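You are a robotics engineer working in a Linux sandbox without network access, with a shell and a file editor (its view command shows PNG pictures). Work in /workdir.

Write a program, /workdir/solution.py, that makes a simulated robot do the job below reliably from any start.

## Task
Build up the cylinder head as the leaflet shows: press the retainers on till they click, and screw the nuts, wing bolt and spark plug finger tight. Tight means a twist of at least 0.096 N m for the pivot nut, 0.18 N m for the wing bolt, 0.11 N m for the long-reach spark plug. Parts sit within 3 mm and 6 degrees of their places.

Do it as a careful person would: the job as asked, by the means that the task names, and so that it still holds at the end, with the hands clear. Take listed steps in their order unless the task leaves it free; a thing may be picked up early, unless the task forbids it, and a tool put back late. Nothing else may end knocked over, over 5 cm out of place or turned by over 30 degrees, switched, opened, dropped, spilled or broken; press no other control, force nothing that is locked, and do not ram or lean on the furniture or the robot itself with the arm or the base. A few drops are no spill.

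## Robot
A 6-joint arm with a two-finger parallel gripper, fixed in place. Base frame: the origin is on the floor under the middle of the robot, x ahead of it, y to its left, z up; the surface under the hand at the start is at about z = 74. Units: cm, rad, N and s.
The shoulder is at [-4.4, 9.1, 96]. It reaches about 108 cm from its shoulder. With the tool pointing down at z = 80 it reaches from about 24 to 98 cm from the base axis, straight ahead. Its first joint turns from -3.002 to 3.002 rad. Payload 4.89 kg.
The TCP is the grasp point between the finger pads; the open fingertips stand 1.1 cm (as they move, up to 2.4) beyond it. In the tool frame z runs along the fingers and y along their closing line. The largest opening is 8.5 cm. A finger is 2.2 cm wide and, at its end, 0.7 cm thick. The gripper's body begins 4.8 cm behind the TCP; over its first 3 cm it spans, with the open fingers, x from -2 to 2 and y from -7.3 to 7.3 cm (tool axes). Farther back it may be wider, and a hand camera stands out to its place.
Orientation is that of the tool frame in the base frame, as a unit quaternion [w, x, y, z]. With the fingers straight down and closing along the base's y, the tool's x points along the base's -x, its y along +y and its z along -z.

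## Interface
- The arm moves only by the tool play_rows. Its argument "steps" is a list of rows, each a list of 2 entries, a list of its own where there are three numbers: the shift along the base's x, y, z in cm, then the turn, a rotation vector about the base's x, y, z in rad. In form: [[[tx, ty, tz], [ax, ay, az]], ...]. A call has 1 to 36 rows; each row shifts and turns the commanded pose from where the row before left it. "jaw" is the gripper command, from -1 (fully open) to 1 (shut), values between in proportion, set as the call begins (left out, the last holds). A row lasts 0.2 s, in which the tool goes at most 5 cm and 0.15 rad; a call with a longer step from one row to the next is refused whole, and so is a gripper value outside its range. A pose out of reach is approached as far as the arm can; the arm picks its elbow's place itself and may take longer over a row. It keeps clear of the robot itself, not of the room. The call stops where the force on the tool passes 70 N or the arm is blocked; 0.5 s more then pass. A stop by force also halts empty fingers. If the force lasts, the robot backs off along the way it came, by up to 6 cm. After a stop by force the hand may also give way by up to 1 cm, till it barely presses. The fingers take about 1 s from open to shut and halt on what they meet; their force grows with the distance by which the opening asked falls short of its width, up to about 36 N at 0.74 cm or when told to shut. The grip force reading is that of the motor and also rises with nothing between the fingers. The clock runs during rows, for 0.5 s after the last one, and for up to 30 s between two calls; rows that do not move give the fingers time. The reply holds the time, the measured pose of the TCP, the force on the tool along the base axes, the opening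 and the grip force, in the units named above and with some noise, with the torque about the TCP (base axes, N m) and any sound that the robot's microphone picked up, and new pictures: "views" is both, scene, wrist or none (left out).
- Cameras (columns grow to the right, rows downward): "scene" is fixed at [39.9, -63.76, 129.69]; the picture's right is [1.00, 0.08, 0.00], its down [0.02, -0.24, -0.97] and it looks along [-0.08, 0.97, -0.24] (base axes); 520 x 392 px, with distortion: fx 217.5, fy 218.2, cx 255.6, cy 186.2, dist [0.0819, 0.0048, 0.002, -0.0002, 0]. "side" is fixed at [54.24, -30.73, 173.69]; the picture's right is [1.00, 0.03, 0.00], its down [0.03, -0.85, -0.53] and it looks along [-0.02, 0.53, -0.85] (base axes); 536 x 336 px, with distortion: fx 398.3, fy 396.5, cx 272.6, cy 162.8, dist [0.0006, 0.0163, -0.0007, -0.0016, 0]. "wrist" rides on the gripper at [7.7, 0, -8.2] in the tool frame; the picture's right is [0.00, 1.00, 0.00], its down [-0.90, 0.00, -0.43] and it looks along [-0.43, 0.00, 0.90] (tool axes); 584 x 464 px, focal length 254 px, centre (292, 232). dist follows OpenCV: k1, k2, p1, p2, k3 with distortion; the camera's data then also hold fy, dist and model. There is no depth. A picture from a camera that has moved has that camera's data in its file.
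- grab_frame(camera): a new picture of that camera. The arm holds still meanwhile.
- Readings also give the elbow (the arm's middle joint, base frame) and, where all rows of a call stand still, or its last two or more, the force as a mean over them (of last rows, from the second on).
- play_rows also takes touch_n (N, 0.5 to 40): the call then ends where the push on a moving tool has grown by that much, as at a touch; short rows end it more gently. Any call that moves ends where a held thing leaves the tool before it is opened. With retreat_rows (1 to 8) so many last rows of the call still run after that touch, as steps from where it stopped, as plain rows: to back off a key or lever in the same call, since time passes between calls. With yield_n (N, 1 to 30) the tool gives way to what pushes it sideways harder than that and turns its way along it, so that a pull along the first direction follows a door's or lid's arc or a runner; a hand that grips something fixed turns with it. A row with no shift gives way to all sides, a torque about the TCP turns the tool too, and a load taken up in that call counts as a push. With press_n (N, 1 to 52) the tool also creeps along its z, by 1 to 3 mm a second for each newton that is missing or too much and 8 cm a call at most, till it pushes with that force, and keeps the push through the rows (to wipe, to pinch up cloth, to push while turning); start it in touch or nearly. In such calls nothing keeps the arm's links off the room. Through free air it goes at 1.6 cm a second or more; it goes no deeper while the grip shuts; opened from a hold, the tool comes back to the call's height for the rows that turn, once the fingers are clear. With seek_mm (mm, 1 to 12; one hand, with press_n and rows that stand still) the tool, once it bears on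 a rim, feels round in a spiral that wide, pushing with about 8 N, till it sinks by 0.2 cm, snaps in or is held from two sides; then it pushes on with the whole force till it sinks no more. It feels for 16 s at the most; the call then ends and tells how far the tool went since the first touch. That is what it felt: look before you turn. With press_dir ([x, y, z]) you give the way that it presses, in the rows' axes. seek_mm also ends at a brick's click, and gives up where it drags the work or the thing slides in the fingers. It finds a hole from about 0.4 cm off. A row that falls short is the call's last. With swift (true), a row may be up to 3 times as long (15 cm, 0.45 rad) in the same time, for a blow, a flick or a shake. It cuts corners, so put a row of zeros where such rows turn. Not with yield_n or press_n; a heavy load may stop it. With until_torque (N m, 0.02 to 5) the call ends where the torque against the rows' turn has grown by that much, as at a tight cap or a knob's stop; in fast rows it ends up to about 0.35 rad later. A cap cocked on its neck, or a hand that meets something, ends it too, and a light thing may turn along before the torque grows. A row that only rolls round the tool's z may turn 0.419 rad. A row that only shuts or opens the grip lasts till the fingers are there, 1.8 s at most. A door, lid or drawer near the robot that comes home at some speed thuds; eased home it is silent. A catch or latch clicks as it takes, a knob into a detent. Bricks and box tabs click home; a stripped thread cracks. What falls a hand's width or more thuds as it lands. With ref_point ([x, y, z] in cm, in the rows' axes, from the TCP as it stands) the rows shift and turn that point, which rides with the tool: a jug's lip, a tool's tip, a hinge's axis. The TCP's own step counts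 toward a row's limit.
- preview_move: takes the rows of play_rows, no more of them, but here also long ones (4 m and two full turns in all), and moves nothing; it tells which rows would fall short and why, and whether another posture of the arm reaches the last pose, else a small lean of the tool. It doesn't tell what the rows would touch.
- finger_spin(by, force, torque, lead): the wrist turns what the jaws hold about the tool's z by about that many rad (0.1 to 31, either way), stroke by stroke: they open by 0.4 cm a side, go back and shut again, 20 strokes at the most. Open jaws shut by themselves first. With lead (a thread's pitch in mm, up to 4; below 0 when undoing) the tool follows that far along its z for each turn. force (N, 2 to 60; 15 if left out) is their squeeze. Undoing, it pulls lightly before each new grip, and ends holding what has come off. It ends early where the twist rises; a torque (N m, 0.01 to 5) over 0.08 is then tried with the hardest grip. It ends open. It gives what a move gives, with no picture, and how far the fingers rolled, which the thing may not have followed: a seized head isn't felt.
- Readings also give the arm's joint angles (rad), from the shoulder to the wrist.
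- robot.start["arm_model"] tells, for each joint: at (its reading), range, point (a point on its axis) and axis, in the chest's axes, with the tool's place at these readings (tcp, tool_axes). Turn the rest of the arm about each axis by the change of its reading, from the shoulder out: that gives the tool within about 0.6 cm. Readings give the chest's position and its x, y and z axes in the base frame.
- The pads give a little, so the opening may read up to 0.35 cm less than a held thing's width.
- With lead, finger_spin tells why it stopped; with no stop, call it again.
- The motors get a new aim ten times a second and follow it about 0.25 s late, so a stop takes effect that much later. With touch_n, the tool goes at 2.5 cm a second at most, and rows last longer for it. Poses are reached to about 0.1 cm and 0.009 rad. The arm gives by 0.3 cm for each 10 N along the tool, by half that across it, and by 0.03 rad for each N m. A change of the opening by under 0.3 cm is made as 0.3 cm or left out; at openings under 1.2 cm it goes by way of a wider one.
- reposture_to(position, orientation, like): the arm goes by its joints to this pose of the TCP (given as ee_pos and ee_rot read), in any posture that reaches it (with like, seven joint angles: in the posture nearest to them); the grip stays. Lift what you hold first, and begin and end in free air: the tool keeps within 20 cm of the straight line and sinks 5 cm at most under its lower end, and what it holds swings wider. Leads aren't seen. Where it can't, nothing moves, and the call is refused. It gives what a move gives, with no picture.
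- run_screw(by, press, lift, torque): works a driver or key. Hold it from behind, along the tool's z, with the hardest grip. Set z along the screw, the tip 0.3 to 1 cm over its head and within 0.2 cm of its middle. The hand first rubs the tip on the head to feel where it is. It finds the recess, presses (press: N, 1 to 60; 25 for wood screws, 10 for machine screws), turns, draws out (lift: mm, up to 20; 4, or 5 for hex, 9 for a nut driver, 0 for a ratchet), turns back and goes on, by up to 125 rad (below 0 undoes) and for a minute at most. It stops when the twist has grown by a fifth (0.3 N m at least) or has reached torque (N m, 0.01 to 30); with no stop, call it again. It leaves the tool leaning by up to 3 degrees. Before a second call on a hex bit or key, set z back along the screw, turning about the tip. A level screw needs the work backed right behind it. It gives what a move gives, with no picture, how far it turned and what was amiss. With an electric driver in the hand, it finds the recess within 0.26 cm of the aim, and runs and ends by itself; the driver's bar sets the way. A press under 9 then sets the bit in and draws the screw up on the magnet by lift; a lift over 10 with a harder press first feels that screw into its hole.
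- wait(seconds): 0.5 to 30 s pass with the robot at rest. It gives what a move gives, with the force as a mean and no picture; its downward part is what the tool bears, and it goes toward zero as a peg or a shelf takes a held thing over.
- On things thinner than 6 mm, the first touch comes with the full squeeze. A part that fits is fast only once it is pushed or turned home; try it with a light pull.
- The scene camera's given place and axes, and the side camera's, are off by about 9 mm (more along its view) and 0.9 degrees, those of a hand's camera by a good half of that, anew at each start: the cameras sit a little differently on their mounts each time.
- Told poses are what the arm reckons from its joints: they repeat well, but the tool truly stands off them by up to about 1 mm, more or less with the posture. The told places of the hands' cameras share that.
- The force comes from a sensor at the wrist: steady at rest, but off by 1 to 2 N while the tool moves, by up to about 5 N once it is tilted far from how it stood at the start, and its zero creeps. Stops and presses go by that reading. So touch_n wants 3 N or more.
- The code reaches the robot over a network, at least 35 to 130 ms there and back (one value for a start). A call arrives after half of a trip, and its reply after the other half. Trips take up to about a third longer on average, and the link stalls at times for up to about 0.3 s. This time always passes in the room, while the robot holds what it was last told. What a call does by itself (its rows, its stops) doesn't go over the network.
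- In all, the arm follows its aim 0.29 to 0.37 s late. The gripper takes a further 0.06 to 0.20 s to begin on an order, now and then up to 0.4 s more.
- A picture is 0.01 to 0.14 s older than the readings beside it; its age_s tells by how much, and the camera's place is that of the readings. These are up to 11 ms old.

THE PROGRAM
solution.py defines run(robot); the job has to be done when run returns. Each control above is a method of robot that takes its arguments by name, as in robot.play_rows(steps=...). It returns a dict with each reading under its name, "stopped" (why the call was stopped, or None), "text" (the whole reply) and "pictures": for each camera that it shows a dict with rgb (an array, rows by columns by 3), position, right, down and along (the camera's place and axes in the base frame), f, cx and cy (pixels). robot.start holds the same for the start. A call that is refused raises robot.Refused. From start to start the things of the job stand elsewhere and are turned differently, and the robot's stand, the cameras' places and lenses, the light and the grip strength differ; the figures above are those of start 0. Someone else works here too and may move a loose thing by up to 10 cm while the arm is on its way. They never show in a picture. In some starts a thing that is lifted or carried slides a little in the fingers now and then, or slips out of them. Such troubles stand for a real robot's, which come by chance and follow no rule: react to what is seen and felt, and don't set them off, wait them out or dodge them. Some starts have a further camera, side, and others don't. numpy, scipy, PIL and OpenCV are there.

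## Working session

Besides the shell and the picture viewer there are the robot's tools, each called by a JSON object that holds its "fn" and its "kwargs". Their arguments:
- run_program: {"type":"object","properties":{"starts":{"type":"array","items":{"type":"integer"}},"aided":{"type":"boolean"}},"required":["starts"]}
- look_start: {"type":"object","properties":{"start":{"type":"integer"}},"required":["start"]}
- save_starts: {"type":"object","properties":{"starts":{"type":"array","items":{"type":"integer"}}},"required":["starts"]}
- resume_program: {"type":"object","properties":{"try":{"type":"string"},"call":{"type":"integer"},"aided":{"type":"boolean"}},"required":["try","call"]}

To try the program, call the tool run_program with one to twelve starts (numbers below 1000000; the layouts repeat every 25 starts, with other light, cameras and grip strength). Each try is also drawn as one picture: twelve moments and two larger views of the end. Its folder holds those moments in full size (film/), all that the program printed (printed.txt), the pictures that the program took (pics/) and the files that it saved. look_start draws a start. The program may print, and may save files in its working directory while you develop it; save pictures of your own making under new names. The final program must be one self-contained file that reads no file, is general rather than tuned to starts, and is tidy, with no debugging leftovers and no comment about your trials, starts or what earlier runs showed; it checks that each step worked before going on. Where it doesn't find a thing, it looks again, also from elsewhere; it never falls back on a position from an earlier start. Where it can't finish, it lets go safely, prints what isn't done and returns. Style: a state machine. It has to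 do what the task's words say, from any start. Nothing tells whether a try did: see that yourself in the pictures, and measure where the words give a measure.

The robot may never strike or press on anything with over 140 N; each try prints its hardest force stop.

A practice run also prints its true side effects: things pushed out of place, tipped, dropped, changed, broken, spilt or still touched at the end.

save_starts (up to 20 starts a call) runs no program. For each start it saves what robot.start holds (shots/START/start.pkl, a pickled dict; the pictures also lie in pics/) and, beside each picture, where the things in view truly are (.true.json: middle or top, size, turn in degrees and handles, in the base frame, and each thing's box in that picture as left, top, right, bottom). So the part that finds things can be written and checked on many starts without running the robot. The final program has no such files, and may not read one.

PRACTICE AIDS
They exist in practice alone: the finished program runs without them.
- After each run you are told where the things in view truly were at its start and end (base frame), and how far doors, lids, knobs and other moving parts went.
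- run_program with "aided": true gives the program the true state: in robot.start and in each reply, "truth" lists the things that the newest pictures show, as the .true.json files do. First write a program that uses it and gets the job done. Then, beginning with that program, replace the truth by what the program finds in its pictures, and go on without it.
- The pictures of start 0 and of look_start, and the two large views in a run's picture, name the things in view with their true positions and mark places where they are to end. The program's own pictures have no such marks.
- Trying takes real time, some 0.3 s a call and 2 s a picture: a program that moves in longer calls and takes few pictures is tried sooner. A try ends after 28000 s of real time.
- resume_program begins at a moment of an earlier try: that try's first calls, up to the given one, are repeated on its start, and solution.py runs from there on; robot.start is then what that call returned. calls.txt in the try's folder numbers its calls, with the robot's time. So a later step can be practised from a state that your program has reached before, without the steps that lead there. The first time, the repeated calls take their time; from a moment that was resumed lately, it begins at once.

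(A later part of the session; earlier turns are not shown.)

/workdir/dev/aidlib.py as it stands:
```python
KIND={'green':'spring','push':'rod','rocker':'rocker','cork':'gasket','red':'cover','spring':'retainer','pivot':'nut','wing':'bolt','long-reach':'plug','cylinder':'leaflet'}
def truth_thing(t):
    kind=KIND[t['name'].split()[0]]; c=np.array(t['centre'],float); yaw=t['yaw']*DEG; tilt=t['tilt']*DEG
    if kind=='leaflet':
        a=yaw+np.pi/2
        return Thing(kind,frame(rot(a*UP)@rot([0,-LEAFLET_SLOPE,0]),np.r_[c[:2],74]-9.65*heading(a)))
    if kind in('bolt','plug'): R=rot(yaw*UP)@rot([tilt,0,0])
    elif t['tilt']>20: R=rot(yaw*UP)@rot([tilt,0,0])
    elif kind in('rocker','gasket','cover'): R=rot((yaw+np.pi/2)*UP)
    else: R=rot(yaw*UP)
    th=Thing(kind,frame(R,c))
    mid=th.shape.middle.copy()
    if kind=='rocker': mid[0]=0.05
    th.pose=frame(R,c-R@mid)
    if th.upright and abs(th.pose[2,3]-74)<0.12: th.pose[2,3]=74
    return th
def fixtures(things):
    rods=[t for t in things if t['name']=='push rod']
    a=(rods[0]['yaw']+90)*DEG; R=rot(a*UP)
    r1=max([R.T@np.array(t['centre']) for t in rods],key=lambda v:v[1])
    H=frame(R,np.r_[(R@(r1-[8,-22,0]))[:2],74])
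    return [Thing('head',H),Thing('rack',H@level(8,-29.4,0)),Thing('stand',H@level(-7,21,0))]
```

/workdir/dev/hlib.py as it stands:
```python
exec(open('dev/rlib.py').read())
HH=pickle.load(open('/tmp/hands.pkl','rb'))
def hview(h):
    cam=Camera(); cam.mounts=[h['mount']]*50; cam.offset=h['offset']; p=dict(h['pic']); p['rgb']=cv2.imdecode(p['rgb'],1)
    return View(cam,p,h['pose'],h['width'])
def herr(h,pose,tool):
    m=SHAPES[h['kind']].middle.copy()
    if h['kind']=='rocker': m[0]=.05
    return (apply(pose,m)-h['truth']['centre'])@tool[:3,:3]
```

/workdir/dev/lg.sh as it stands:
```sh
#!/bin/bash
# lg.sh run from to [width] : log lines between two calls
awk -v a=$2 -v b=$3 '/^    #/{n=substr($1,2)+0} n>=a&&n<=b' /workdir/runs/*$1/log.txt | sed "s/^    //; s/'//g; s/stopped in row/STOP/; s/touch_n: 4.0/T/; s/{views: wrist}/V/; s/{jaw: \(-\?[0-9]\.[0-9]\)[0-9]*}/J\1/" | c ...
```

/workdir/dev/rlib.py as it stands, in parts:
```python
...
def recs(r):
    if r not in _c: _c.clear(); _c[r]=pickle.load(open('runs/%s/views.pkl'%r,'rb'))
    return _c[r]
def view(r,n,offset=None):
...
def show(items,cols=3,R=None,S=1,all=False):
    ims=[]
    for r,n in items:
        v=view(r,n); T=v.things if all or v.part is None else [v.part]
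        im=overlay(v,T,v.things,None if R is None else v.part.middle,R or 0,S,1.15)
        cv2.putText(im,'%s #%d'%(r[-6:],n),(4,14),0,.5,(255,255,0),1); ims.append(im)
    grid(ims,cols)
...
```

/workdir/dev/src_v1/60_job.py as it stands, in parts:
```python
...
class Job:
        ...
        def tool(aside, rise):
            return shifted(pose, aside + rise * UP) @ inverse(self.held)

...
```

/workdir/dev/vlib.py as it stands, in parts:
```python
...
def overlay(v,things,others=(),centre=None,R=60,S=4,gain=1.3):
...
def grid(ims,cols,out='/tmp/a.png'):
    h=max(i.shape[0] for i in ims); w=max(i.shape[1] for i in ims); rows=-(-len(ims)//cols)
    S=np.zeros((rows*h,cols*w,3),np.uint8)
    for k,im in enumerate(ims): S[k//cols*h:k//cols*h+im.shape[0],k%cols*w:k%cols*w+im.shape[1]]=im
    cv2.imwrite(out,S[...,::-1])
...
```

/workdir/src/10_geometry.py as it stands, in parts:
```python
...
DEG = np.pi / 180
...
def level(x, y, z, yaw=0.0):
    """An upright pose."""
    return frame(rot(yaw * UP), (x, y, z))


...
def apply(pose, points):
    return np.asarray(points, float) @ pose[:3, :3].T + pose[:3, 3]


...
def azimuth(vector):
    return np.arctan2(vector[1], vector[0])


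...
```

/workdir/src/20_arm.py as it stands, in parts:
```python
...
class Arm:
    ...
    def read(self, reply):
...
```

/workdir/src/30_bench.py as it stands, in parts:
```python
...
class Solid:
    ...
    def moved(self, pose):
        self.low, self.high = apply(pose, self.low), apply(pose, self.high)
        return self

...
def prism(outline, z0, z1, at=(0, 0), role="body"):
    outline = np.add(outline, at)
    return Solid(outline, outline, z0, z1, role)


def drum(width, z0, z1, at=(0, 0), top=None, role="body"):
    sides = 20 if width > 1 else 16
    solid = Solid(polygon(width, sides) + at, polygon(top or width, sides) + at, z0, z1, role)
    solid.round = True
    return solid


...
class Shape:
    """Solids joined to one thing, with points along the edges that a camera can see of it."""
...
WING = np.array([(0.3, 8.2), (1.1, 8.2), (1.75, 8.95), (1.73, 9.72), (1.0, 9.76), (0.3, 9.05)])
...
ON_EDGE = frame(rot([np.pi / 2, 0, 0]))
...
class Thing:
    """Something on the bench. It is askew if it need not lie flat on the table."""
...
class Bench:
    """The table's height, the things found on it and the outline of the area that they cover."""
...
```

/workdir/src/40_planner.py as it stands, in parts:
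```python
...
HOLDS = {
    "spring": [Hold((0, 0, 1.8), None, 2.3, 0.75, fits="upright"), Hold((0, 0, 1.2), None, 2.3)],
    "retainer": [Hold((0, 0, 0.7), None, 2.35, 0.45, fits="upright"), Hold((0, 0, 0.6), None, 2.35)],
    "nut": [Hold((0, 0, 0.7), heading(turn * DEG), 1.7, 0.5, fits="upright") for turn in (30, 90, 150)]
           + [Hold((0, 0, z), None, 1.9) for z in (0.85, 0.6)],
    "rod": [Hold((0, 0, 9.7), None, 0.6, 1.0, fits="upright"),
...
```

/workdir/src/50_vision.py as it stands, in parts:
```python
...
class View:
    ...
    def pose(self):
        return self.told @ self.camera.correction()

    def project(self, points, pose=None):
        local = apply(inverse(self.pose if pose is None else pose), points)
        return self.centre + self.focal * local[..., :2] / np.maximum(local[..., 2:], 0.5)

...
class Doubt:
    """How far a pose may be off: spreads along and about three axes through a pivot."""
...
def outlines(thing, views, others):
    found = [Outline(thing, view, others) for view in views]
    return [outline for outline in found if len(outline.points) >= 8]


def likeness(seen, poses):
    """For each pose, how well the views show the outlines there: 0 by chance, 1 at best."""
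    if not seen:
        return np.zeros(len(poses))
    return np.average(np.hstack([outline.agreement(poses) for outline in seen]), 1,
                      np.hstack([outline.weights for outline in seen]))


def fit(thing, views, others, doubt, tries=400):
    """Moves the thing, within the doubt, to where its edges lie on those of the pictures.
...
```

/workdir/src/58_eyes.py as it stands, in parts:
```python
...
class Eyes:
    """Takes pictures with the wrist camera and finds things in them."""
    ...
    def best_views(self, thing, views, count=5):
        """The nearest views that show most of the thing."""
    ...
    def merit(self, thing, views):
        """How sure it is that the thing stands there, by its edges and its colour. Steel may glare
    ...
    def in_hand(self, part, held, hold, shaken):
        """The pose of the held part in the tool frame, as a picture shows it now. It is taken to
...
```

```bash
cd /workdir; dev/lg.sh 048_start1030 0 52 140 | grep -v " V p" | head -36; dev/lg.sh 048_start1018 795 905 150 | grep -v " V p" | awk 'NR<32 || /^(==|HAND|INS|NOTE|CONF)/'; dev/lg.sh 048_start1034 66 76; dev/lg.sh 048_start1018 432 470 | grep -v " V p"
```

```text
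== orient #0 spring cpu 1 rss 103
#2 t3 n5 J-1.0 p(53.88,10.83,111.96) w8.51 f(-0.50,0.10,0.00) tq0.01 r-0.25  
#4 t7 n14 J-1.0 p(70.01,1.59,112.06) w8.51 f(-0.70,0.40,0.60) tq0.01 r0.67  
== survey #5 spring cpu 4 rss 188
#6 t16 n17 J-1.0 p(69.43,49.76,94.27) w8.51 f(0.50,0.40,0.10) tq0.01 r2.85  
#8 t19 n9 J-1.0 p(51.45,68.78,94.40) w8.51 f(-0.30,-0.10,0.30) tq0.00 r2.65  
#10 t28 n36 J-1.0 p(38.07,78.86,94.27) w8.51 f(0.20,0.40,-0.40) tq0.01 r-0.64  
#11 t33 n24 J-1.0 p(29.21,85.40,94.34) w8.51 f(0.10,0.10,0.30) tq0.00 r-2.78  
#13 t36 n7 J-1.0 p(16.18,74.01,94.30) w8.51 f(-0.20,0.20,0.40) tq0.01 r-2.69  
#15 t39 n8 J-1.0 p(32.02,59.90,101.39) w8.51 f(-0.10,0.10,0.10) tq0.00 r-2.45  
#17 t48 n36 J-1.0 p(42.75,43.73,101.56) w8.51 f(-0.60,0.80,-0.10) tq0.00 r0.59  
#18 t54 n27 J-1.0 p(50.34,32.29,97.37) w8.51 f(-0.40,0.40,0.70) tq0.01 r2.73  
#20 t57 n5 J-1.0 p(43.53,23.28,94.39) w8.51 f(0.10,0.40,0.00) tq0.00 r2.59  
#22 t60 n9 J-1.0 p(25.48,42.42,94.29) w8.51 f(-0.40,0.60,-0.60) tq0.01 r2.67  
#24 t69 n36 J-1.0 p(13.10,53.80,94.32) w8.51 f(0.00,-0.40,0.20) tq0.00 r-0.39  
#25 t74 n25 J-1.0 p(4.30,61.88,94.38) w8.51 f(-0.30,0.00,-0.50) tq0.01 r-2.55  
#27 t83 n36 J-1.0 p(8.00,68.10,94.29) w8.51 f(-0.20,0.40,0.30) tq0.00 r0.85  
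#28 t86 n14 J-1.0 p(9.37,70.38,94.35) w8.51 f(-0.70,0.10,0.00) tq0.01 r2.11  
#30 t90 n8 J-1.0 p(23.91,52.24,97.33) w8.51 f(-0.70,0.40,0.50) tq-0.01 r1.77  
#32 t93 n7 J-1.0 p(37.28,38.80,97.35) w8.51 f(-0.90,0.60,-0.10) tq-0.01 r1.40  
#34 t101 n35 J-1.0 p(44.56,31.80,97.35) w8.51 f(-0.70,0.70,-0.20) tq0.00 r-1.94  
#36 t105 n13 J-1.0 p(64.48,51.45,94.37) w8.51 f(-0.30,-0.50,0.30) tq0.01 r-1.82  
#38 t109 n9 J-1.0 p(45.90,69.61,94.34) w8.51 f(-0.10,0.30,0.30) tq0.00 r-1.48  
#40 t112 n7 J-1.0 p(31.56,83.52,94.27) w8.51 f(-0.50,0.30,-0.30) tq0.01 r-1.25  
#42 t120 n35 J-1.0 p(27.47,84.06,94.38) w8.51 f(-0.70,0.30,-0.50) tq0.00 r1.94  
#44 t125 n18 J-1.0 p(46.61,47.90,94.53) w8.51 f(-0.20,-0.10,0.50) tq0.01 r2.36  
#46 t131 n23 J-1.0 p(46.61,47.85,94.57) w8.51 f(-1.00,0.10,0.10) tq0.00 r0.78  
#48 t138 n23 J-1.0 p(46.55,47.94,94.51) w8.51 f(-0.40,0.00,0.30) tq0.01 r-0.78  
#50 t144 n23 J-1.0 p(46.65,47.88,94.53) w8.51 f(-0.20,0.30,0.30) tq0.01 r-2.36  
STOCK cover 0.66 (29.12,76.67,78.18); rod 0.37 (43.46,108.12,74.53); rod 0.37 (50.69,100.85,74.53); bolt 0.24 (73.30,50.13,74.95); nut 0.16 
NOTE survey(spring): the cylinder head was not found
== recover #51 spring cpu 27 rss 335
#52 t167 n1 J-1.0 p(46.65,47.89,94.54) w8.51 f(-0.30,0.41,0.21) tq0.00 r-2.36  
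#795 t2144 n30  p(53.80,46.62,100.82) w4.61 f(-0.40,-0.40,-2.40) tq-0.03 r-0.21  
HAND cover change(-0.00,-0.04,0.06) rot(0.12,-0.02,0.09) prior-err (-0.00,-0.00,0.12) tilt 0/0 err (-0.00,-0.03,0.18) tilt 0/0
#797 t2150 n16 {T} p(53.82,46.61,94.56) w4.61 f(-0.50,-0.40,-2.70) tq0.00 r-0.22  
#798 t2151 n2 {T} p(53.70,46.63,94.22) w4.61 f(-0.40,-0.20,-2.40) tq0.01 r-0.21  
#799 t2155 n13 {touch_n: 9.0} p(53.80,46.65,93.20) w4.61 f(-0.30,0.00,-2.40) tq0.01 r-0.21 STOP 13: the force on the tool chan 
INS cover seat calls 4 d(0.05,-0.00,-0.10)
#800 t2156 n1 J-0.2 p(53.81,46.65,93.22) w5.32 f(-0.33,-0.22,-0.96) tq0.00 r-0.21  
#801 t2159 n6  p(53.78,46.63,96.67) w5.32 f(-0.60,-0.50,-1.50) tq-0.03 r-0.21  
== fasten #801 cover cpu 139 rss 612
== check #801 cover cpu 139 rss 612
#802 t2164 n25 J-1.0 p(53.78,46.63,100.07) w8.53 f(-0.50,-0.30,-0.80) tq-0.02 r-2.35  
#804 t2171 n20 J-1.0 p(53.78,46.64,100.02) w8.53 f(-0.50,0.10,-0.60) tq-0.02 r-0.79  
#806 t2177 n20 J-1.0 p(53.79,46.66,99.97) w8.53 f(-0.30,0.10,-1.20) tq-0.02 r0.79  
#808 t2182 n19 J-1.0 p(53.83,46.61,99.96) w8.53 f(-0.10,0.10,-1.10) tq-0.01 r2.36  
INSP cover like 0.82 off(0.06,-0.07,-0.18) rot(-0.31,-0.34,-0.33) err (0.07,-0.05,-0.15) tilt 0/0 truth [53.8, 46.7, 88.3] y135 t0
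== choose #809 bolt cpu 140 rss 612
== look #809 bolt cpu 140 rss 612
#810 t2190 n27 J-1.0 p(85.12,39.46,86.53) w8.53 f(-0.80,0.00,-0.60) tq-0.01 r-0.12  
CONF bolt True like 0.64 moved(-0.04,-0.01,0.16) err (0.09,-0.15,-0.00) tilt 85/85
== fetch #811 bolt cpu 140 rss 612
PLAN bolt -> rack hold 2 tilt 38 open 2.2 cost 0.5 cpu 0.1
#812 t2199 n25 J0.4 p(80.45,39.19,81.72) w2.20 f(-1.40,1.40,3.90) tq0.10 r-1.32  
CONF bolt True like 0.60 moved(0.01,0.02,-0.00) err (0.11,-0.13,-0.00) tilt 85/85
PLAN bolt -> rack hold 2 tilt 38 open 2.2 cost 0.5 cpu 0.1
#814 t2203 n5 J0.4 p(80.45,39.19,81.71) w2.20 f(-1.60,1.50,3.50) tq0.11 r-1.31  
#815 t2206 n11 {T} p(80.44,39.13,77.64) w2.20 f(-2.00,2.00,3.50) tq0.12 r-1.32  
#816 t2208 n7 {T} p(80.35,39.13,76.77) w2.20 f(-1.60,1.30,3.20) tq0.10 r-1.32  
#817 t2210 n1 J1.0 p(80.34,39.12,76.77) w0.56 f(-1.81,1.22,3.21) tq0.11 r-1.32  
#818 t2211 n1  p(80.34,39.13,76.77) w0.56 f(-1.78,1.19,3.30) tq0.11 r-1.32  
#819 t2214 n8 {touch_n: 15} p(80.36,39.14,80.74) w0.56 f(-1.60,1.30,2.80) tq0.11 r-1.32  
== put #819 bolt cpu 141 rss 612
HAND bolt change(-0.34,-0.02,0.29) rot(0.02,-2.58,-0.02) prior-err (0.15,-0.02,0.08) tilt 0/0 err (-0.03,-0.04,0.21) tilt 2/0
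INS bolt rack calls 53 d(0.50,0.19,3.69)
NOTE put(bolt): the wing bolt did not go into its place
== recover #873 bolt cpu 142 rss 612
== put #874 bolt cpu 142 rss 612
HAND bolt change(-0.02,0.01,-0.02) rot(-0.05,0.01,0.05) prior-err (-0.07,-0.10,0.29) tilt 0/11 err (-0.08,-0.10,0.27) tilt 0/11
INS bolt rack calls 24 d(-0.35,-0.15,-0.41)
== look #901 bolt cpu 144 rss 612
CONF bolt False like 0.14 moved(-0.22,0.22,-0.03) err (1.84,0.60,1.52) tilt 3/77
== search #903 bolt cpu 144 rss 612
NOTE search bolt
#66 t198 n20 J-1.0 p(60.94,-0.08,100.15) w8.52 f(0.20,-0.60,0.00) tq-0.01 r2.35  
#67 t199 n1 V p(60.94,-0.08,100.15) w8.52 f(0.28,-0.49,-0.07) tq0.00 r2.35  
== choose #67 spring cpu 39 rss 381
== look #67 spring cpu 39 rss 381
#68 t206 n32 J-1.0 p(72.20,13.31,84.49) w8.52 f(0.10,-0.30,0.40) tq-0.01 r-0.18  
#69 t207 n1 V p(72.20,13.31,84.51) w8.52 f(0.13,-0.08,0.37) tq-0.01 r-0.18  
CONF spring True like 0.79 moved(0.02,-0.04,0.00) err (0.03,-0.09,-0.01) tilt 0/0
== fetch #69 spring cpu 39 rss 381
PLAN spring -> seat hold 0 tilt 0 open 3.9 cost 0.0 cpu 0.1
#70 t212 n19 J0.0 p(64.63,11.82,82.39) w3.93 f(0.10,-0.40,0.50) tq-0.01 r1.28  
#71 t213 n1 V p(64.63,11.82,82.40) w3.93 f(0.19,-0.43,0.52) tq0.00 r1.28  
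CONF spring True like 0.86 moved(-0.02,0.03,-0.00) err (0.01,-0.06,-0.01) tilt 0/0
PLAN spring -> seat hold 0 tilt 0 open 3.9 cost 0.0 cpu 0.1
#72 t215 n4 J0.0 p(64.62,11.80,82.52) w3.93 f(0.10,-0.40,0.10) tq-0.01 r1.28  
#73 t218 n11 {T} p(64.66,11.81,78.45) w3.93 f(0.20,-0.30,0.40) tq-0.01 r1.28  
#74 t220 n7 {T} p(64.65,11.94,78.11) w3.93 f(-0.20,-0.50,0.00) tq-0.02 r1.28 STOP 5: the force on the tool chang 
NOTE fetch(spring): the fingers met something beside the valve spring
== recover #74 spring cpu 40 rss 381
#75 t221 n1 J-0.1 p(64.54,11.88,78.14) w4.72 f(-0.07,-0.48,0.24) tq-0.02 r1.28  
#76 t224 n8  p(64.56,11.84,83.15) w4.72 f(0.00,0.00,-0.40) tq-0.01 r1.28  
== examine #76 spring cpu 40 rss 381
#432 t1203 n34  p(52.04,48.51,94.33) w1.88 f(-0.10,-1.10,-0.50) tq0.02 r-0.17  
HAND rocker change(-0.01,-0.00,-0.01) rot(-0.01,-0.01,0.02) prior-err (-0.04,-0.01,0.04) tilt 0/2 err (-0.05,-0.01,0.03) tilt 0/2
#434 t1206 n3 {T} p(52.06,48.41,93.34) w1.88 f(-0.30,-0.40,-0.50) tq0.01 r-0.17  
#435 t1207 n2 {T} p(51.92,48.60,92.98) w1.88 f(-0.40,-0.40,-0.30) tq0.00 r-0.17  
#436 t1214 n28 {touch_n: 9.0} p(51.99,48.53,90.33) w1.88 f(-0.10,-0.90,0.80) tq0.01 r-0.17 STOP 28: the force on the tool chan 
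INS rocker seat calls 4 d(-0.01,0.03,0.04)
#437 t1215 n1 J0.3 p(51.99,48.52,90.33) w2.56 f(-0.08,-0.86,0.00) tq0.01 r-0.17  
#438 t1217 n6  p(51.99,48.51,93.75) w2.56 f(-0.20,-0.40,-0.90) tq-0.01 r-0.17  
== fasten #438 rocker cpu 110 rss 612
== check #438 rocker cpu 110 rss 612
#439 t1223 n26 J-1.0 p(51.96,48.51,100.00) w8.53 f(-0.20,-0.30,-0.20) tq0.00 r-2.36  
#441 t1229 n18 J-1.0 p(51.95,48.40,100.00) w8.53 f(-0.10,-0.60,-0.40) tq-0.01 r-0.79  
#443 t1235 n18 J-1.0 p(51.96,48.41,100.03) w8.53 f(-0.30,-0.80,-0.70) tq0.01 r0.78  
#445 t1241 n20 J-1.0 p(51.93,48.50,100.01) w8.53 f(-0.20,-0.90,-0.50) tq-0.02 r2.36  
INSP rocker like 0.72 off(0.01,-0.00,-0.03) rot(0.02,-0.07,-3.55) err (0.10,0.01,-0.06) tilt 0/0 truth [51.9, 48.5, 88.3] y-49 t0
NOTE check(rocker): the rocker arm does not sit right
== recover #446 rocker cpu 110 rss 612
#447 t1244 n1 J-1.0 p(51.93,48.50,100.01) w8.53 f(-0.11,-0.85,-0.32) tq-0.01 r2.36  
#448 t1246 n8  p(51.92,48.49,105.01) w8.53 f(-0.20,-0.80,-1.20) tq0.00 r2.36  
== choose #448 rocker cpu 110 rss 612
== look #448 rocker cpu 110 rss 612
#449 t1253 n30 J-1.0 p(57.55,53.74,98.28) w8.53 f(0.00,-0.90,-0.10) tq0.01 r-0.12  
CONF rocker True like 0.67 moved(0.01,-0.01,0.00) err (0.11,0.00,-0.06) tilt 0/0
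== fetch #450 rocker cpu 111 rss 612
PLAN rocker -> seat hold 0 tilt 0 open 3.5 cost 0.0 cpu 0.0
#451 t1257 n5 J0.1 p(51.99,48.46,95.28) w3.56 f(-0.10,-0.40,-0.50) tq-0.01 r-0.12  
CONF rocker True like 0.64 moved(-0.01,-0.00,-0.00) err (0.10,-0.00,-0.06) tilt 0/0
PLAN rocker -> seat hold 0 tilt 0 open 3.5 cost 0.0 cpu 0.0
#453 t1260 n3 J0.1 p(52.00,48.48,95.28) w3.56 f(0.30,-0.80,-0.50) tq0.00 r-0.11  
#454 t1263 n11 {T} p(51.89,48.43,91.26) w3.56 f(0.10,-0.50,0.30) tq0.01 r-0.11  
#455 t1265 n7 {T} p(51.99,48.46,90.25) w3.56 f(-0.20,-0.80,-0.10) tq0.00 r-0.11  
#456 t1267 n1 J1.0 p(51.99,48.46,90.25) w1.88 f(-0.17,-0.86,-0.14) tq0.00 r-0.12  
#457 t1268 n1  p(51.99,48.46,90.25) w1.88 f(-0.14,-0.85,-0.15) tq0.00 r-0.12  
#458 t1270 n8 {touch_n: 15} p(51.99,48.46,94.23) w0.00 f(0.00,-0.60,-0.80) tq-0.01 r-0.12 STOP 8: the held thing left the too 
NOTE fetch(rocker): the part slipped out of the fingers
== recover #458 rocker cpu 111 rss 612
== recover #458 rocker cpu 111 rss 612
#459 t1272 n1 J0.8 p(51.99,48.46,94.23) w0.80 f(0.01,-0.64,-0.67) tq-0.01 r-0.12  
#460 t1274 n8  p(51.97,48.46,99.22) w0.80 f(-0.40,-0.50,-0.70) tq-0.03 r-0.12  
== check #460 rocker cpu 111 rss 612
#461 t1280 n26 J-1.0 p(52.00,48.47,100.01) w8.53 f(-0.10,-0.70,-0.60) tq-0.02 r-2.35  
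#463 t1286 n18 J-1.0 p(51.91,48.47,100.02) w8.53 f(0.00,-0.70,-0.20) tq-0.01 r-0.79  
#465 t1292 n20 J-1.0 p(51.90,48.48,100.04) w8.53 f(-0.40,-0.60,-0.60) tq-0.02 r0.78  
#467 t1298 n20 J-1.0 p(51.95,48.47,100.00) w8.53 f(-0.20,0.00,-0.40) tq0.00 r2.35  
INSP rocker like 0.73 off(-0.00,0.04,0.02) rot(-0.20,-0.02,5.78) err (0.16,0.04,-0.01) tilt 0/0 truth [51.8, 48.5, 88.3] y-39 t0
NOTE check(rocker): the rocker arm does not sit right
== recover #468 rocker cpu 111 rss 612
#469 t1301 n1 J-1.0 p(51.95,48.47,100.00) w8.53 f(-0.14,-0.24,-0.58) tq-0.01 r2.35  
#470 t1304 n8  p(51.94,48.42,104.94) w8.53 f(-0.30,-1.20,-0.30) tq-0.02 r2.35  
== choose #470 rocker cpu 111 rss 612
== look #470 rocker cpu 111 rss 612
```

```bash
cd /workdir; cat > /tmp/v.py <<'E'
exec(open('dev/rlib.py').read())
r='048_start1030'
ns=[d['n'] for d in recs(r) if d['n']<8]; print(ns)
v=view(r,ns[-1]); print(v.table,[(t.kind,t.pose[:3,3],azimuth(t.pose[:3,0])/DEG) for t in v.things], v.camera.offset)
ims=[]
for n in ns:
    w=view(r,n,v.camera.offset); ims.append(overlay(w,v.things,v.things,None,0,1,1.15))
grid(ims,2)
V=[view(r,n,v.camera.offset) for n in ns[:3]]
b=Bench(v.table); b.things=v.things; E=Eyes(None,b)
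for t in v.things: print(t.kind,E.merit(t,E.best_views(t,V)))
E
python /tmp/v.py; dev/lg.sh 048_start1034 112 116 220; grep -c "STOP\|stopped in" runs/048_start1034/log.txt
```

```text
[1, 3, 5, 7]
72.55128097800538 [('head', array([46.6 , 47.9 , 72.55]), np.float64(-134.49076921773522)), ('leaflet', array([63.34, 60.6 , 72.53]), np.float64(-133.33249496615588))] [ 0.31  0.67  0.32  0.01  0.01 -0.  ]
head 0.0
leaflet 0.5059475438472243
#112 t329 n1 V p(72.17,8.19,82.49) w3.87 f(0.48,-0.11,0.14) tq-0.01 r-0.08  
CONF spring True like 0.80 moved(0.01,-0.01,0.00) err (0.01,-0.03,-0.02) tilt 0/0
PLAN spring -> seat hold 0 tilt 0 open 3.9 cost 0.0 cpu 0.1
#113 t331 n5 J0.0 p(72.24,8.11,82.44) w3.87 f(0.50,-0.10,0.00) tq0.01 r-0.08  
#114 t334 n10 {T} p(72.18,8.19,78.42) w3.87 f(0.10,-0.20,0.40) tq-0.02 r-0.08  
#115 t335 n7 {T} p(72.20,8.18,78.28) w3.87 f(0.20,-0.50,0.50) tq0.00 r-0.09 STOP 5: the force on the tool chang 
NOTE fetch(spring): the fingers met something beside the valve spring
== recover #115 spring cpu 43 rss 381
#116 t336 n1 J-0.0 p(72.20,8.17,78.32) w4.68 f(0.02,-0.70,1.05) tq0.00 r-0.09  
39
```

View /tmp/a.png

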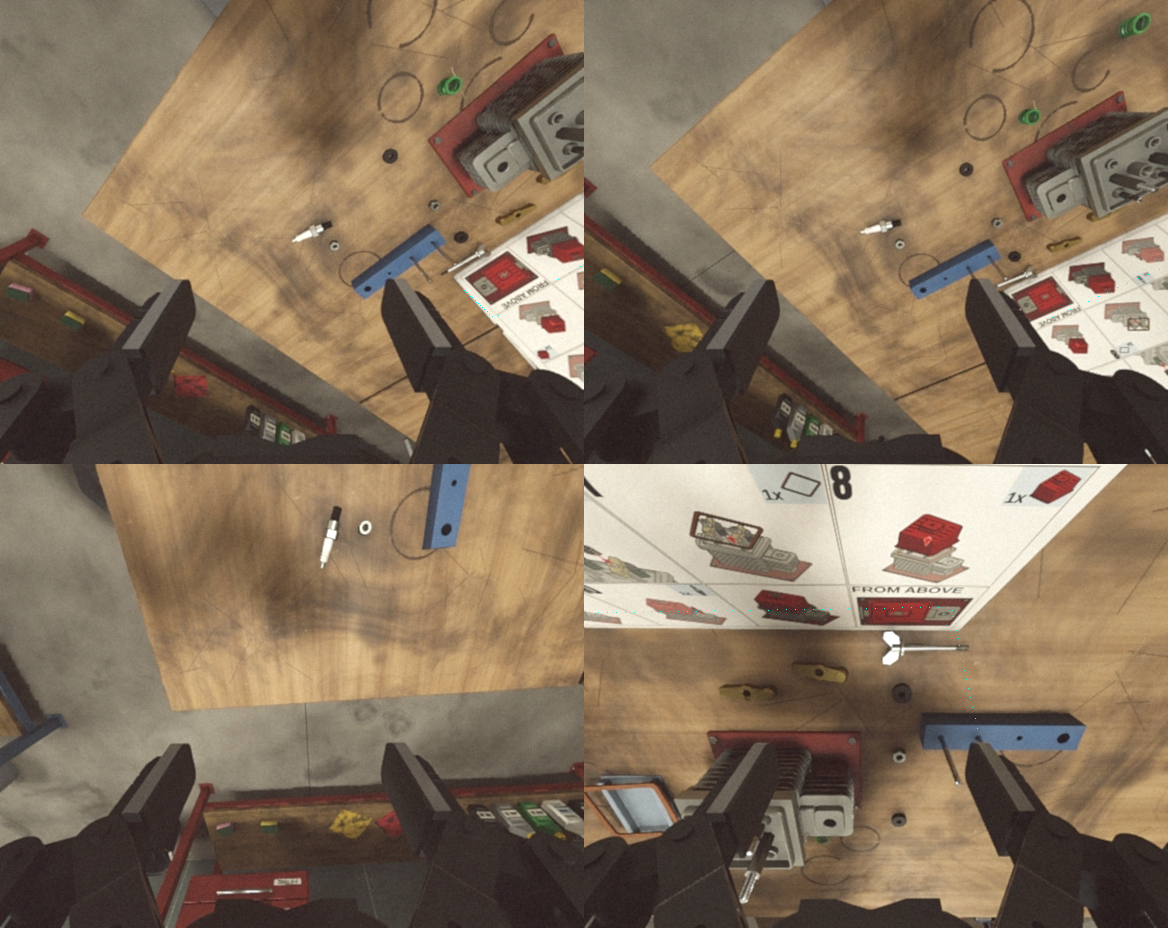

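```bash
cd /workdir; grep -c "stopped in" runs/048_*/log.txt | tr '\n' ' '; echo; grep -h -B3 "fingers met something beside" runs/04[0168]*/log.txt | grep -A1 "stopped in" | grep -v "^--" | paste - - | sed "s/'//g; s/stopped in row/STOP/; s/: the force on the tool chang//; s/the fingers met something beside//" | cut -c1-170; dev/lg.sh 048_start1034 84 92;  dev/lg.sh 048_start1034 125 133; cat > /tmp/v.py <<'E'
exec(open('dev/rlib.py').read())
r='048_start1034'
show([(r,71),(r,112),(r,86),(r,127)],2)
E
python /tmp/v.py
```

```text
runs/048_start1016/log.txt:27 runs/048_start1017/log.txt:33 runs/048_start1018/log.txt:55 runs/048_start1019/log.txt:23 runs/048_start1020/log.txt:27 runs/048_start1021/log.txt:32 runs/048_start1022/log.txt:32 runs/048_start1023/log.txt:32 runs/048_start1024/log.txt:29 runs/048_start1030/log.txt:27 runs/048_start1032/log.txt:10 runs/048_start1034/log.txt:39 
    #511 t1271 n7 {touch_n: 4.0} p(56.86,35.79,87.23) w1.25 f(-0.90,0.70,1.30) tq-0.01 r1.18 STOP 3 	NOTE fetch(gasket):  the cover gasket
    #526 t1309 n7 {touch_n: 4.0} p(56.78,35.85,87.20) w1.28 f(-0.40,0.30,1.20) tq0.00 r-1.96 STOP 6 	NOTE fetch(gasket):  the cover gasket
    #74 t220 n7 {touch_n: 4.0} p(64.65,11.94,78.11) w3.93 f(-0.20,-0.50,0.00) tq-0.02 r1.28 STOP 5 	NOTE fetch(spring):  the valve spring
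    #115 t335 n7 {touch_n: 4.0} p(72.20,8.18,78.28) w3.87 f(0.20,-0.50,0.50) tq0.00 r-0.09 STOP 5 	NOTE fetch(spring):  the valve spring
#84 t245 n1 V p(64.04,12.30,87.51) w8.52 f(0.18,-0.61,0.08) tq-0.01 r-2.56  
IDENT #84 0.82  err (0.02,-0.07,0.00) tilt 0/0
== fetch #84 spring cpu 40 rss 381
PLAN spring -> seat hold 0 tilt 0 open 3.9 cost 0.0 cpu 0.1
#85 t254 n36 J0.0 p(64.48,11.89,87.76) w3.87 f(0.10,0.20,0.20) tq-0.02 r0.76  
#86 t257 n12 J0.0 p(64.65,11.79,82.50) w3.87 f(-0.10,-0.40,0.60) tq0.01 r1.54  
#87 t258 n1 V p(64.65,11.79,82.51) w3.87 f(-0.01,-0.37,0.56) tq0.01 r1.54  
CONF spring True like 0.78 moved(-0.01,0.01,-0.01) err (0.02,-0.06,-0.00) tilt 0/0
PLAN spring -> seat hold 0 tilt 0 open 3.9 cost 0.0 cpu 0.1
#88 t260 n5 J0.0 p(64.58,11.88,82.38) w3.87 f(0.00,-0.60,0.60) tq-0.02 r1.55  
#89 t263 n10 {T} p(64.60,11.80,78.56) w3.87 f(0.20,-0.10,0.70) tq0.02 r1.54  
#90 t265 n8 {T} p(64.58,11.82,77.46) w3.87 f(0.00,-0.60,0.80) tq-0.02 r1.54  
#91 t267 n1 J1.0 p(64.58,11.82,77.46) w2.27 f(-0.15,-0.36,0.67) tq-0.01 r1.54  
#92 t268 n1  p(64.58,11.82,77.46) w2.27 f(-0.14,-0.38,0.66) tq-0.01 r1.54  
#125 t364 n1 V p(71.77,7.64,84.44) w8.52 f(0.20,-0.37,0.60) tq0.00 r2.15  
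IDENT #125 0.80  err (-0.00,-0.00,-0.02) tilt 0/0
== fetch #125 spring cpu 44 rss 381
PLAN spring -> seat hold 0 tilt 0 open 3.9 cost 0.0 cpu 0.1
#126 t367 n6 J0.0 p(72.16,8.18,82.46) w3.96 f(0.10,-0.20,0.80) tq0.01 r2.28  
#127 t368 n1 V p(72.16,8.18,82.47) w3.96 f(0.37,-0.17,0.70) tq0.01 r2.28  
CONF spring True like 0.84 moved(-0.00,0.00,0.01) err (-0.01,0.00,-0.01) tilt 0/0
PLAN spring -> seat hold 0 tilt 0 open 3.9 cost 0.0 cpu 0.1
#128 t370 n4 J0.0 p(72.16,8.18,82.47) w3.96 f(0.30,0.00,0.80) tq0.01 r2.28  
#129 t373 n10 {T} p(72.25,8.20,78.47) w3.96 f(0.50,-0.40,0.50) tq0.00 r2.28  
#130 t375 n7 {T} p(72.22,8.17,77.48) w3.96 f(0.20,-0.40,0.40) tq-0.02 r2.28  
#131 t377 n1 J1.0 p(72.22,8.17,77.48) w2.27 f(0.23,-0.32,0.59) tq-0.01 r2.28  
#132 t378 n1  p(72.21,8.17,77.48) w2.27 f(0.24,-0.36,0.63) tq-0.01 r2.28  
#133 t380 n8 {touch_n: 15} p(72.19,8.19,81.43) w2.27 f(0.30,-0.40,-0.90) tq-0.02 r2.28  
== put #133 spring cpu 44 rss 381Traceback (most recent call last):
  File "/tmp/v.py", line 3, in <module>
    show([(r,71),(r,112),(r,86),(r,127)],2)
    ~~~~^^^^^^^^^^^^^^^^^^^^^^^^^^^^^^^^^^^
  File "<string>", line 26, in show
  File "<string>", line 11, in view
IndexError: list index out of range
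```

View /tmp/a.png

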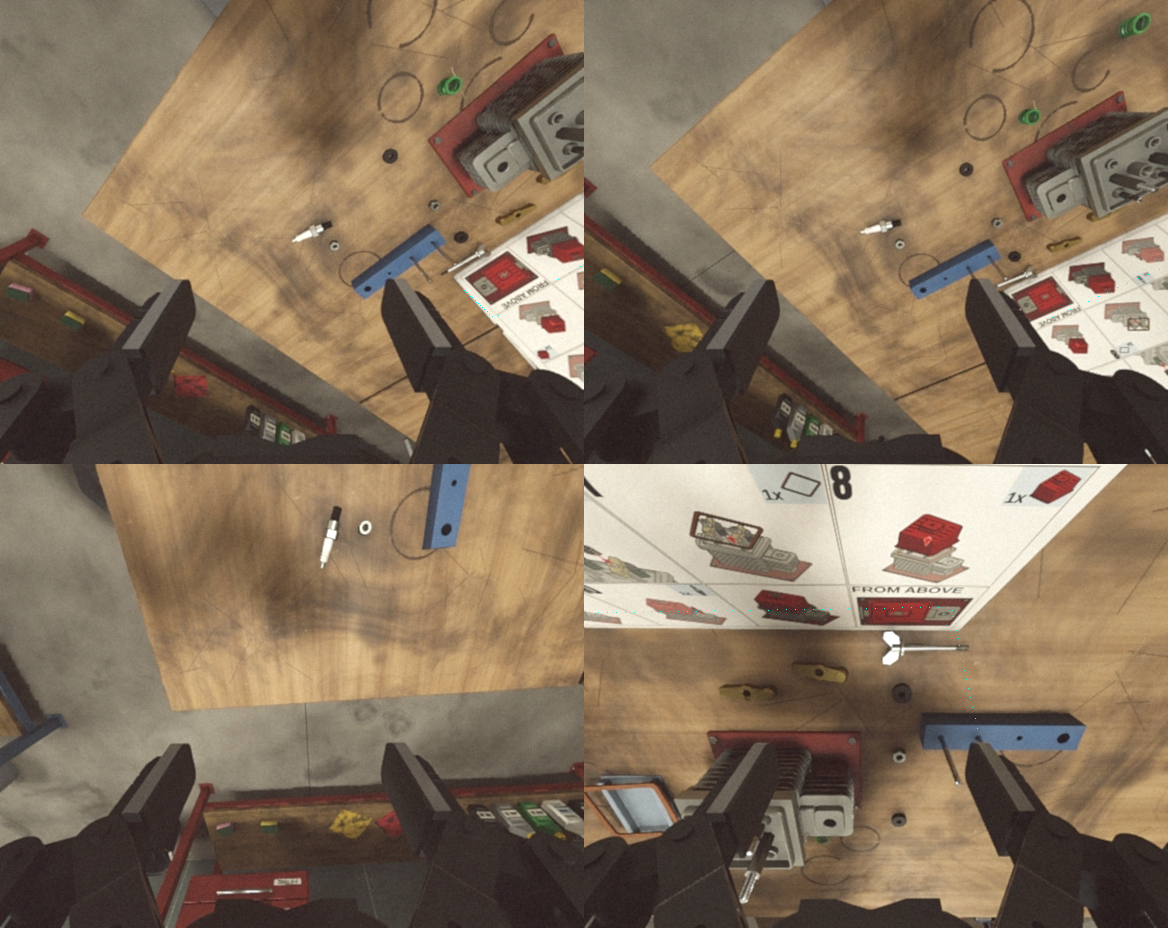

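```bash
cd /workdir; cat > /tmp/v.py <<'E'
exec(open('dev/rlib.py').read())
r='048_start1034'
ims=[]
for n in (71,112,87,127):
    v=view(r,n); c=v.project(v.part.middle).astype(int); im=v.rgb[max(0,c[1]-90):c[1]+90,max(0,c[0]-110):c[0]+110]
    ims.append(cv2.resize(im,(550,450),interpolation=cv2.INTER_CUBIC))
from PIL import Image
Image.fromarray(np.vstack([np.hstack(ims[:2]),np.hstack(ims[2:])])).save('/tmp/a.png')
E
python /tmp/v.py
```

```text
(no output)
```

View /tmp/a.png

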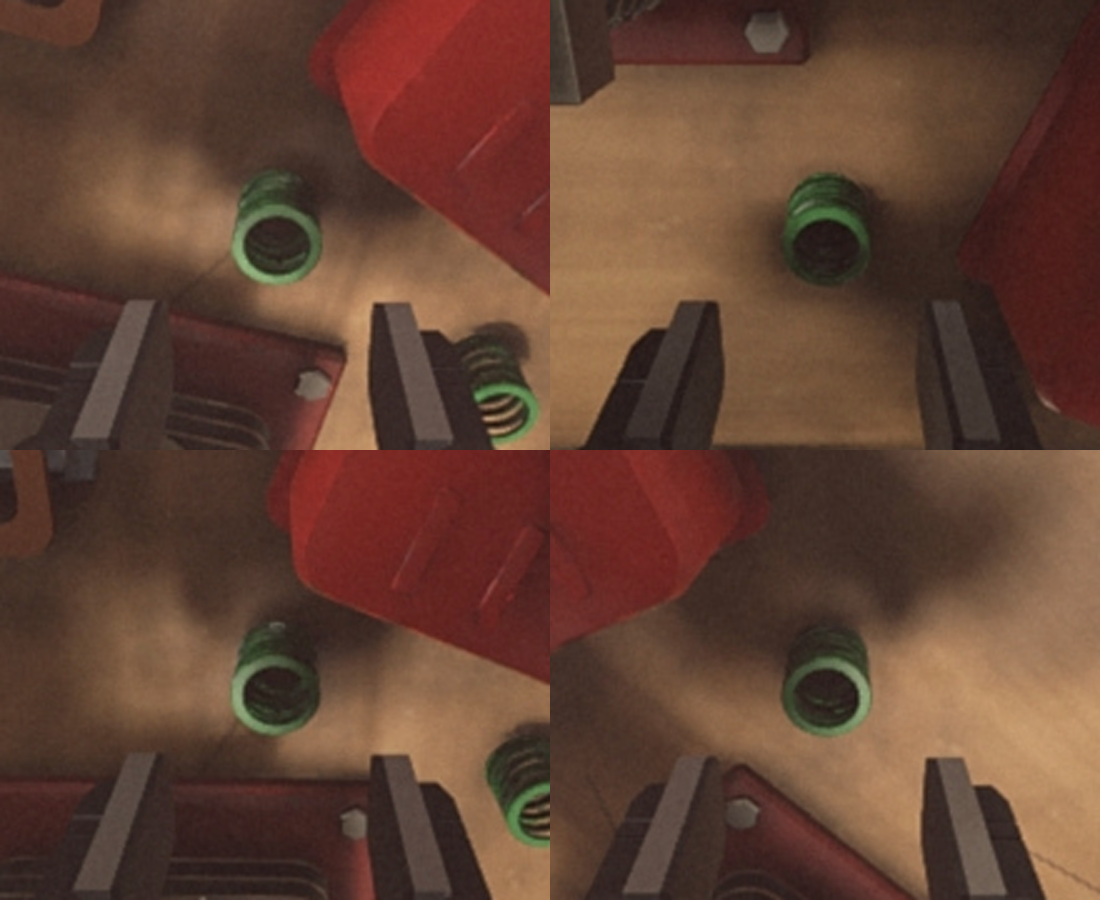

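```bash
cd /workdir; grep -n "def overlay" -A16 dev/vlib.py; cat > /tmp/v.py <<'E'
exec(open('dev/rlib.py').read())
r='048_start1018'
v=view(r,820); E=Eyes(None,None); E.snap=lambda:v
a=Thing('bolt',v.tool@v.held); b=Thing('bolt',v.tool@E.in_hand(a,v.held,HOLDS['bolt'][2],False))
c=Thing('bolt',a.pose); print(fit(c,[v],[],Doubt(a.pose,a.middle,(.07,.07,.3),(.003,.003,.02))), (c.pose[:3,3]-a.pose[:3,3])@a.pose[:3,:3])
for t in (a,b,c): print(likeness(outlines(t,[v],[]),t.pose[None]))
grid([overlay(v,[t],[],t.middle,130,2,1.15) for t in (a,b,c)],3)
E
python /tmp/v.py
```

```text
19:def overlay(v,things,others=(),centre=None,R=60,S=4,gain=1.3):
20-    if centre is None: im=v.rgb; o=np.zeros(2)
21-    else:
22-        c=np.round(v.project(centre)); o=c-R
23-        im=cv2.getRectSubPix(v.rgb,(2*R+1,2*R+1),tuple(map(float,c)))
24-    im=np.clip(cv2.resize(im,None,fx=S,fy=S,interpolation=cv2.INTER_CUBIC)*gain,0,255).astype(np.uint8)
25-    for t in things:
26-        ol=Outline(t,v,[x for x in others if x is not t])
27-        for p in (v.project(apply(t.pose,ol.points))-o+.5)*S-.5:
28-            cv2.circle(im,(int(round(p[0])),int(round(p[1]))),1 if S>1.5 else 0,(0,255,255),-1)
29-    return im
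30-def grid(ims,cols,out='/tmp/a.png'):
31-    h=max(i.shape[0] for i in ims); w=max(i.shape[1] for i in ims); rows=-(-len(ims)//cols)
32-    S=np.zeros((rows*h,cols*w,3),np.uint8)
33-    for k,im in enumerate(ims): S[k//cols*h:k//cols*h+im.shape[0],k%cols*w:k%cols*w+im.shape[1]]=im
34-    cv2.imwrite(out,S[...,::-1])
35-def others(things,t): return [x for x in things if x is not t]Traceback (most recent call last):
  File "/tmp/v.py", line 3, in <module>
    v=view(r,820); E=Eyes(None,None); E.snap=lambda:v
  File "<string>", line 11, in view
IndexError: list index out of range
```

View /tmp/a.png

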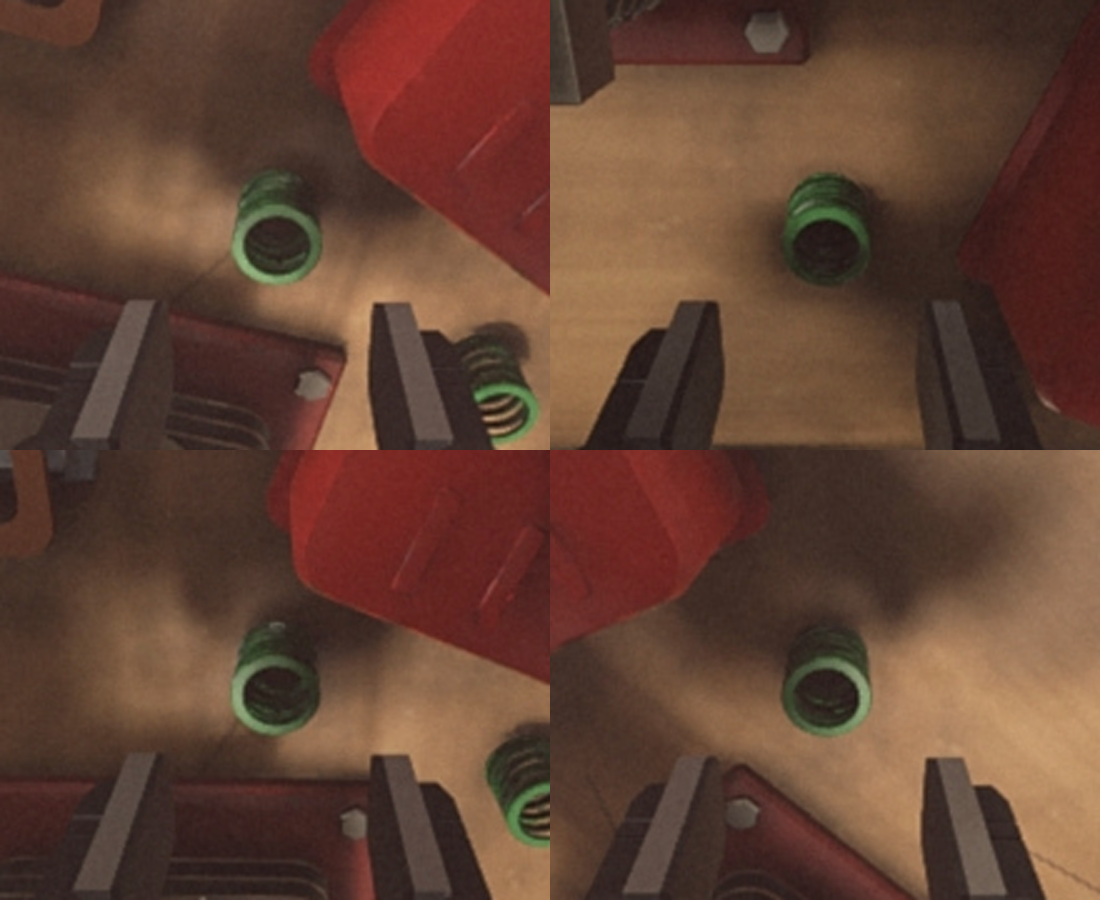

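```bash
cd /workdir; sed -i "s/v=view(r,820)/v=view(r,[d['n'] for d in recs(r) if d['n']>819 and d['state']=='put'][0])/" /tmp/v.py; python /tmp/v.py && echo ok
```

```text
0.5486431989874447 [-0.03 -0.02  0.22]
[0.46]
[0.61]
[0.55]
ok
```

View /tmp/a.png

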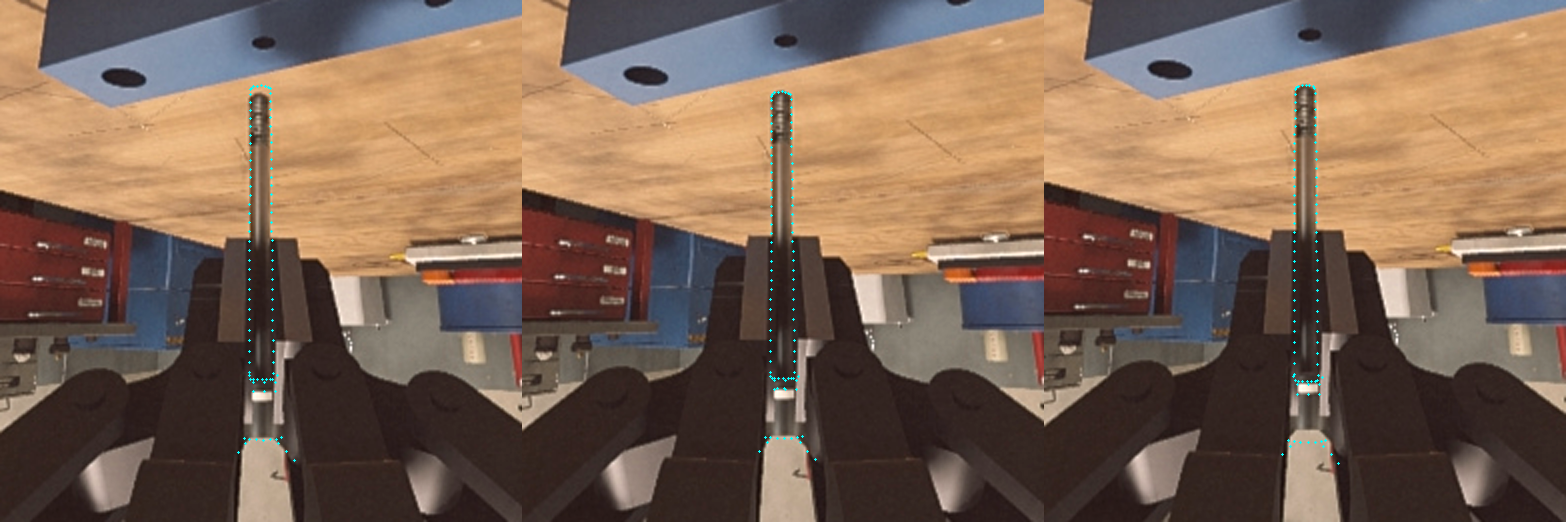

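```bash
cd /workdir; cat > /tmp/v.py <<'E'
exec(open('dev/hlib.py').read())
B=[h for h in HH if h['kind']=='bolt' and h['truth']]
VV=[(h,hview(h)) for h in B[::2]]
def mk(tip,d=0.58,top=9.0,col=7.75,wz=0):
    return Shape([drum(d, tip, col), drum(1.62, col, col+.2), drum(1.06, col+.2, top)]+ [prism(WING+(0,wz), -0.2, 0.2).moved(level(0, 0, 0, yaw) @ ON_EDGE) for yaw in (0, np.pi)])
for args in [(0,),(.1,),(.2,),(.25,),(.3,),(.4,),(.25,.54),(.25,.62),(.25,.58,8.9),(.25,.58,9.1),(.25,.58,9,7.85),(.25,.58,9,7.65)]:
    S=mk(*args); out=[]
    for h,v in VV:
        start=v.tool@h['held']; t=Thing('bolt',start,S); wing=h['width']>2; c=.03 if wing else .007
        l=fit(t,[v],[],Doubt(start,apply(start,(0,0,9.3 if wing else 5.7)),(.1,.04,.1),(c,.008,c),v.tool[:3,:3]),300)
        out.append((l,wing,(apply(t.pose,S.middle)-h['truth']['centre'])@t.pose[:3,2]))
    out=np.array(out); w=out[:,1]>0
    print(args,'wing %.3f shaft %.3f axial err %.2f %.2f'%(out[w,0].mean(),out[~w,0].mean(),out[w,2].mean(),out[~w,2].mean()))
E
python /tmp/v.py
```

```text
(0,) wing 0.525 shaft 0.496 axial err -0.11 -0.06
(0.1,) wing 0.542 shaft 0.509 axial err -0.07 -0.02
(0.2,) wing 0.553 shaft 0.513 axial err -0.01 -0.01
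(0.25,) wing 0.553 shaft 0.521 axial err 0.01 -0.01
(0.3,) wing 0.554 shaft 0.508 axial err 0.03 0.00
(0.4,) wing 0.554 shaft 0.467 axial err 0.08 0.04
(0.25, 0.54) wing 0.563 shaft 0.532 axial err 0.01 -0.01
(0.25, 0.62) wing 0.533 shaft 0.483 axial err 0.01 -0.01
(0.25, 0.58, 8.9) wing 0.528 shaft 0.509 axial err 0.03 0.00
(0.25, 0.58, 9.1) wing 0.526 shaft 0.482 axial err 0.02 0.01
(0.25, 0.58, 9, 7.85) wing 0.520 shaft 0.515 axial err 0.06 0.01
(0.25, 0.58, 9, 7.65) wing 0.564 shaft 0.481 axial err 0.04 0.01
```

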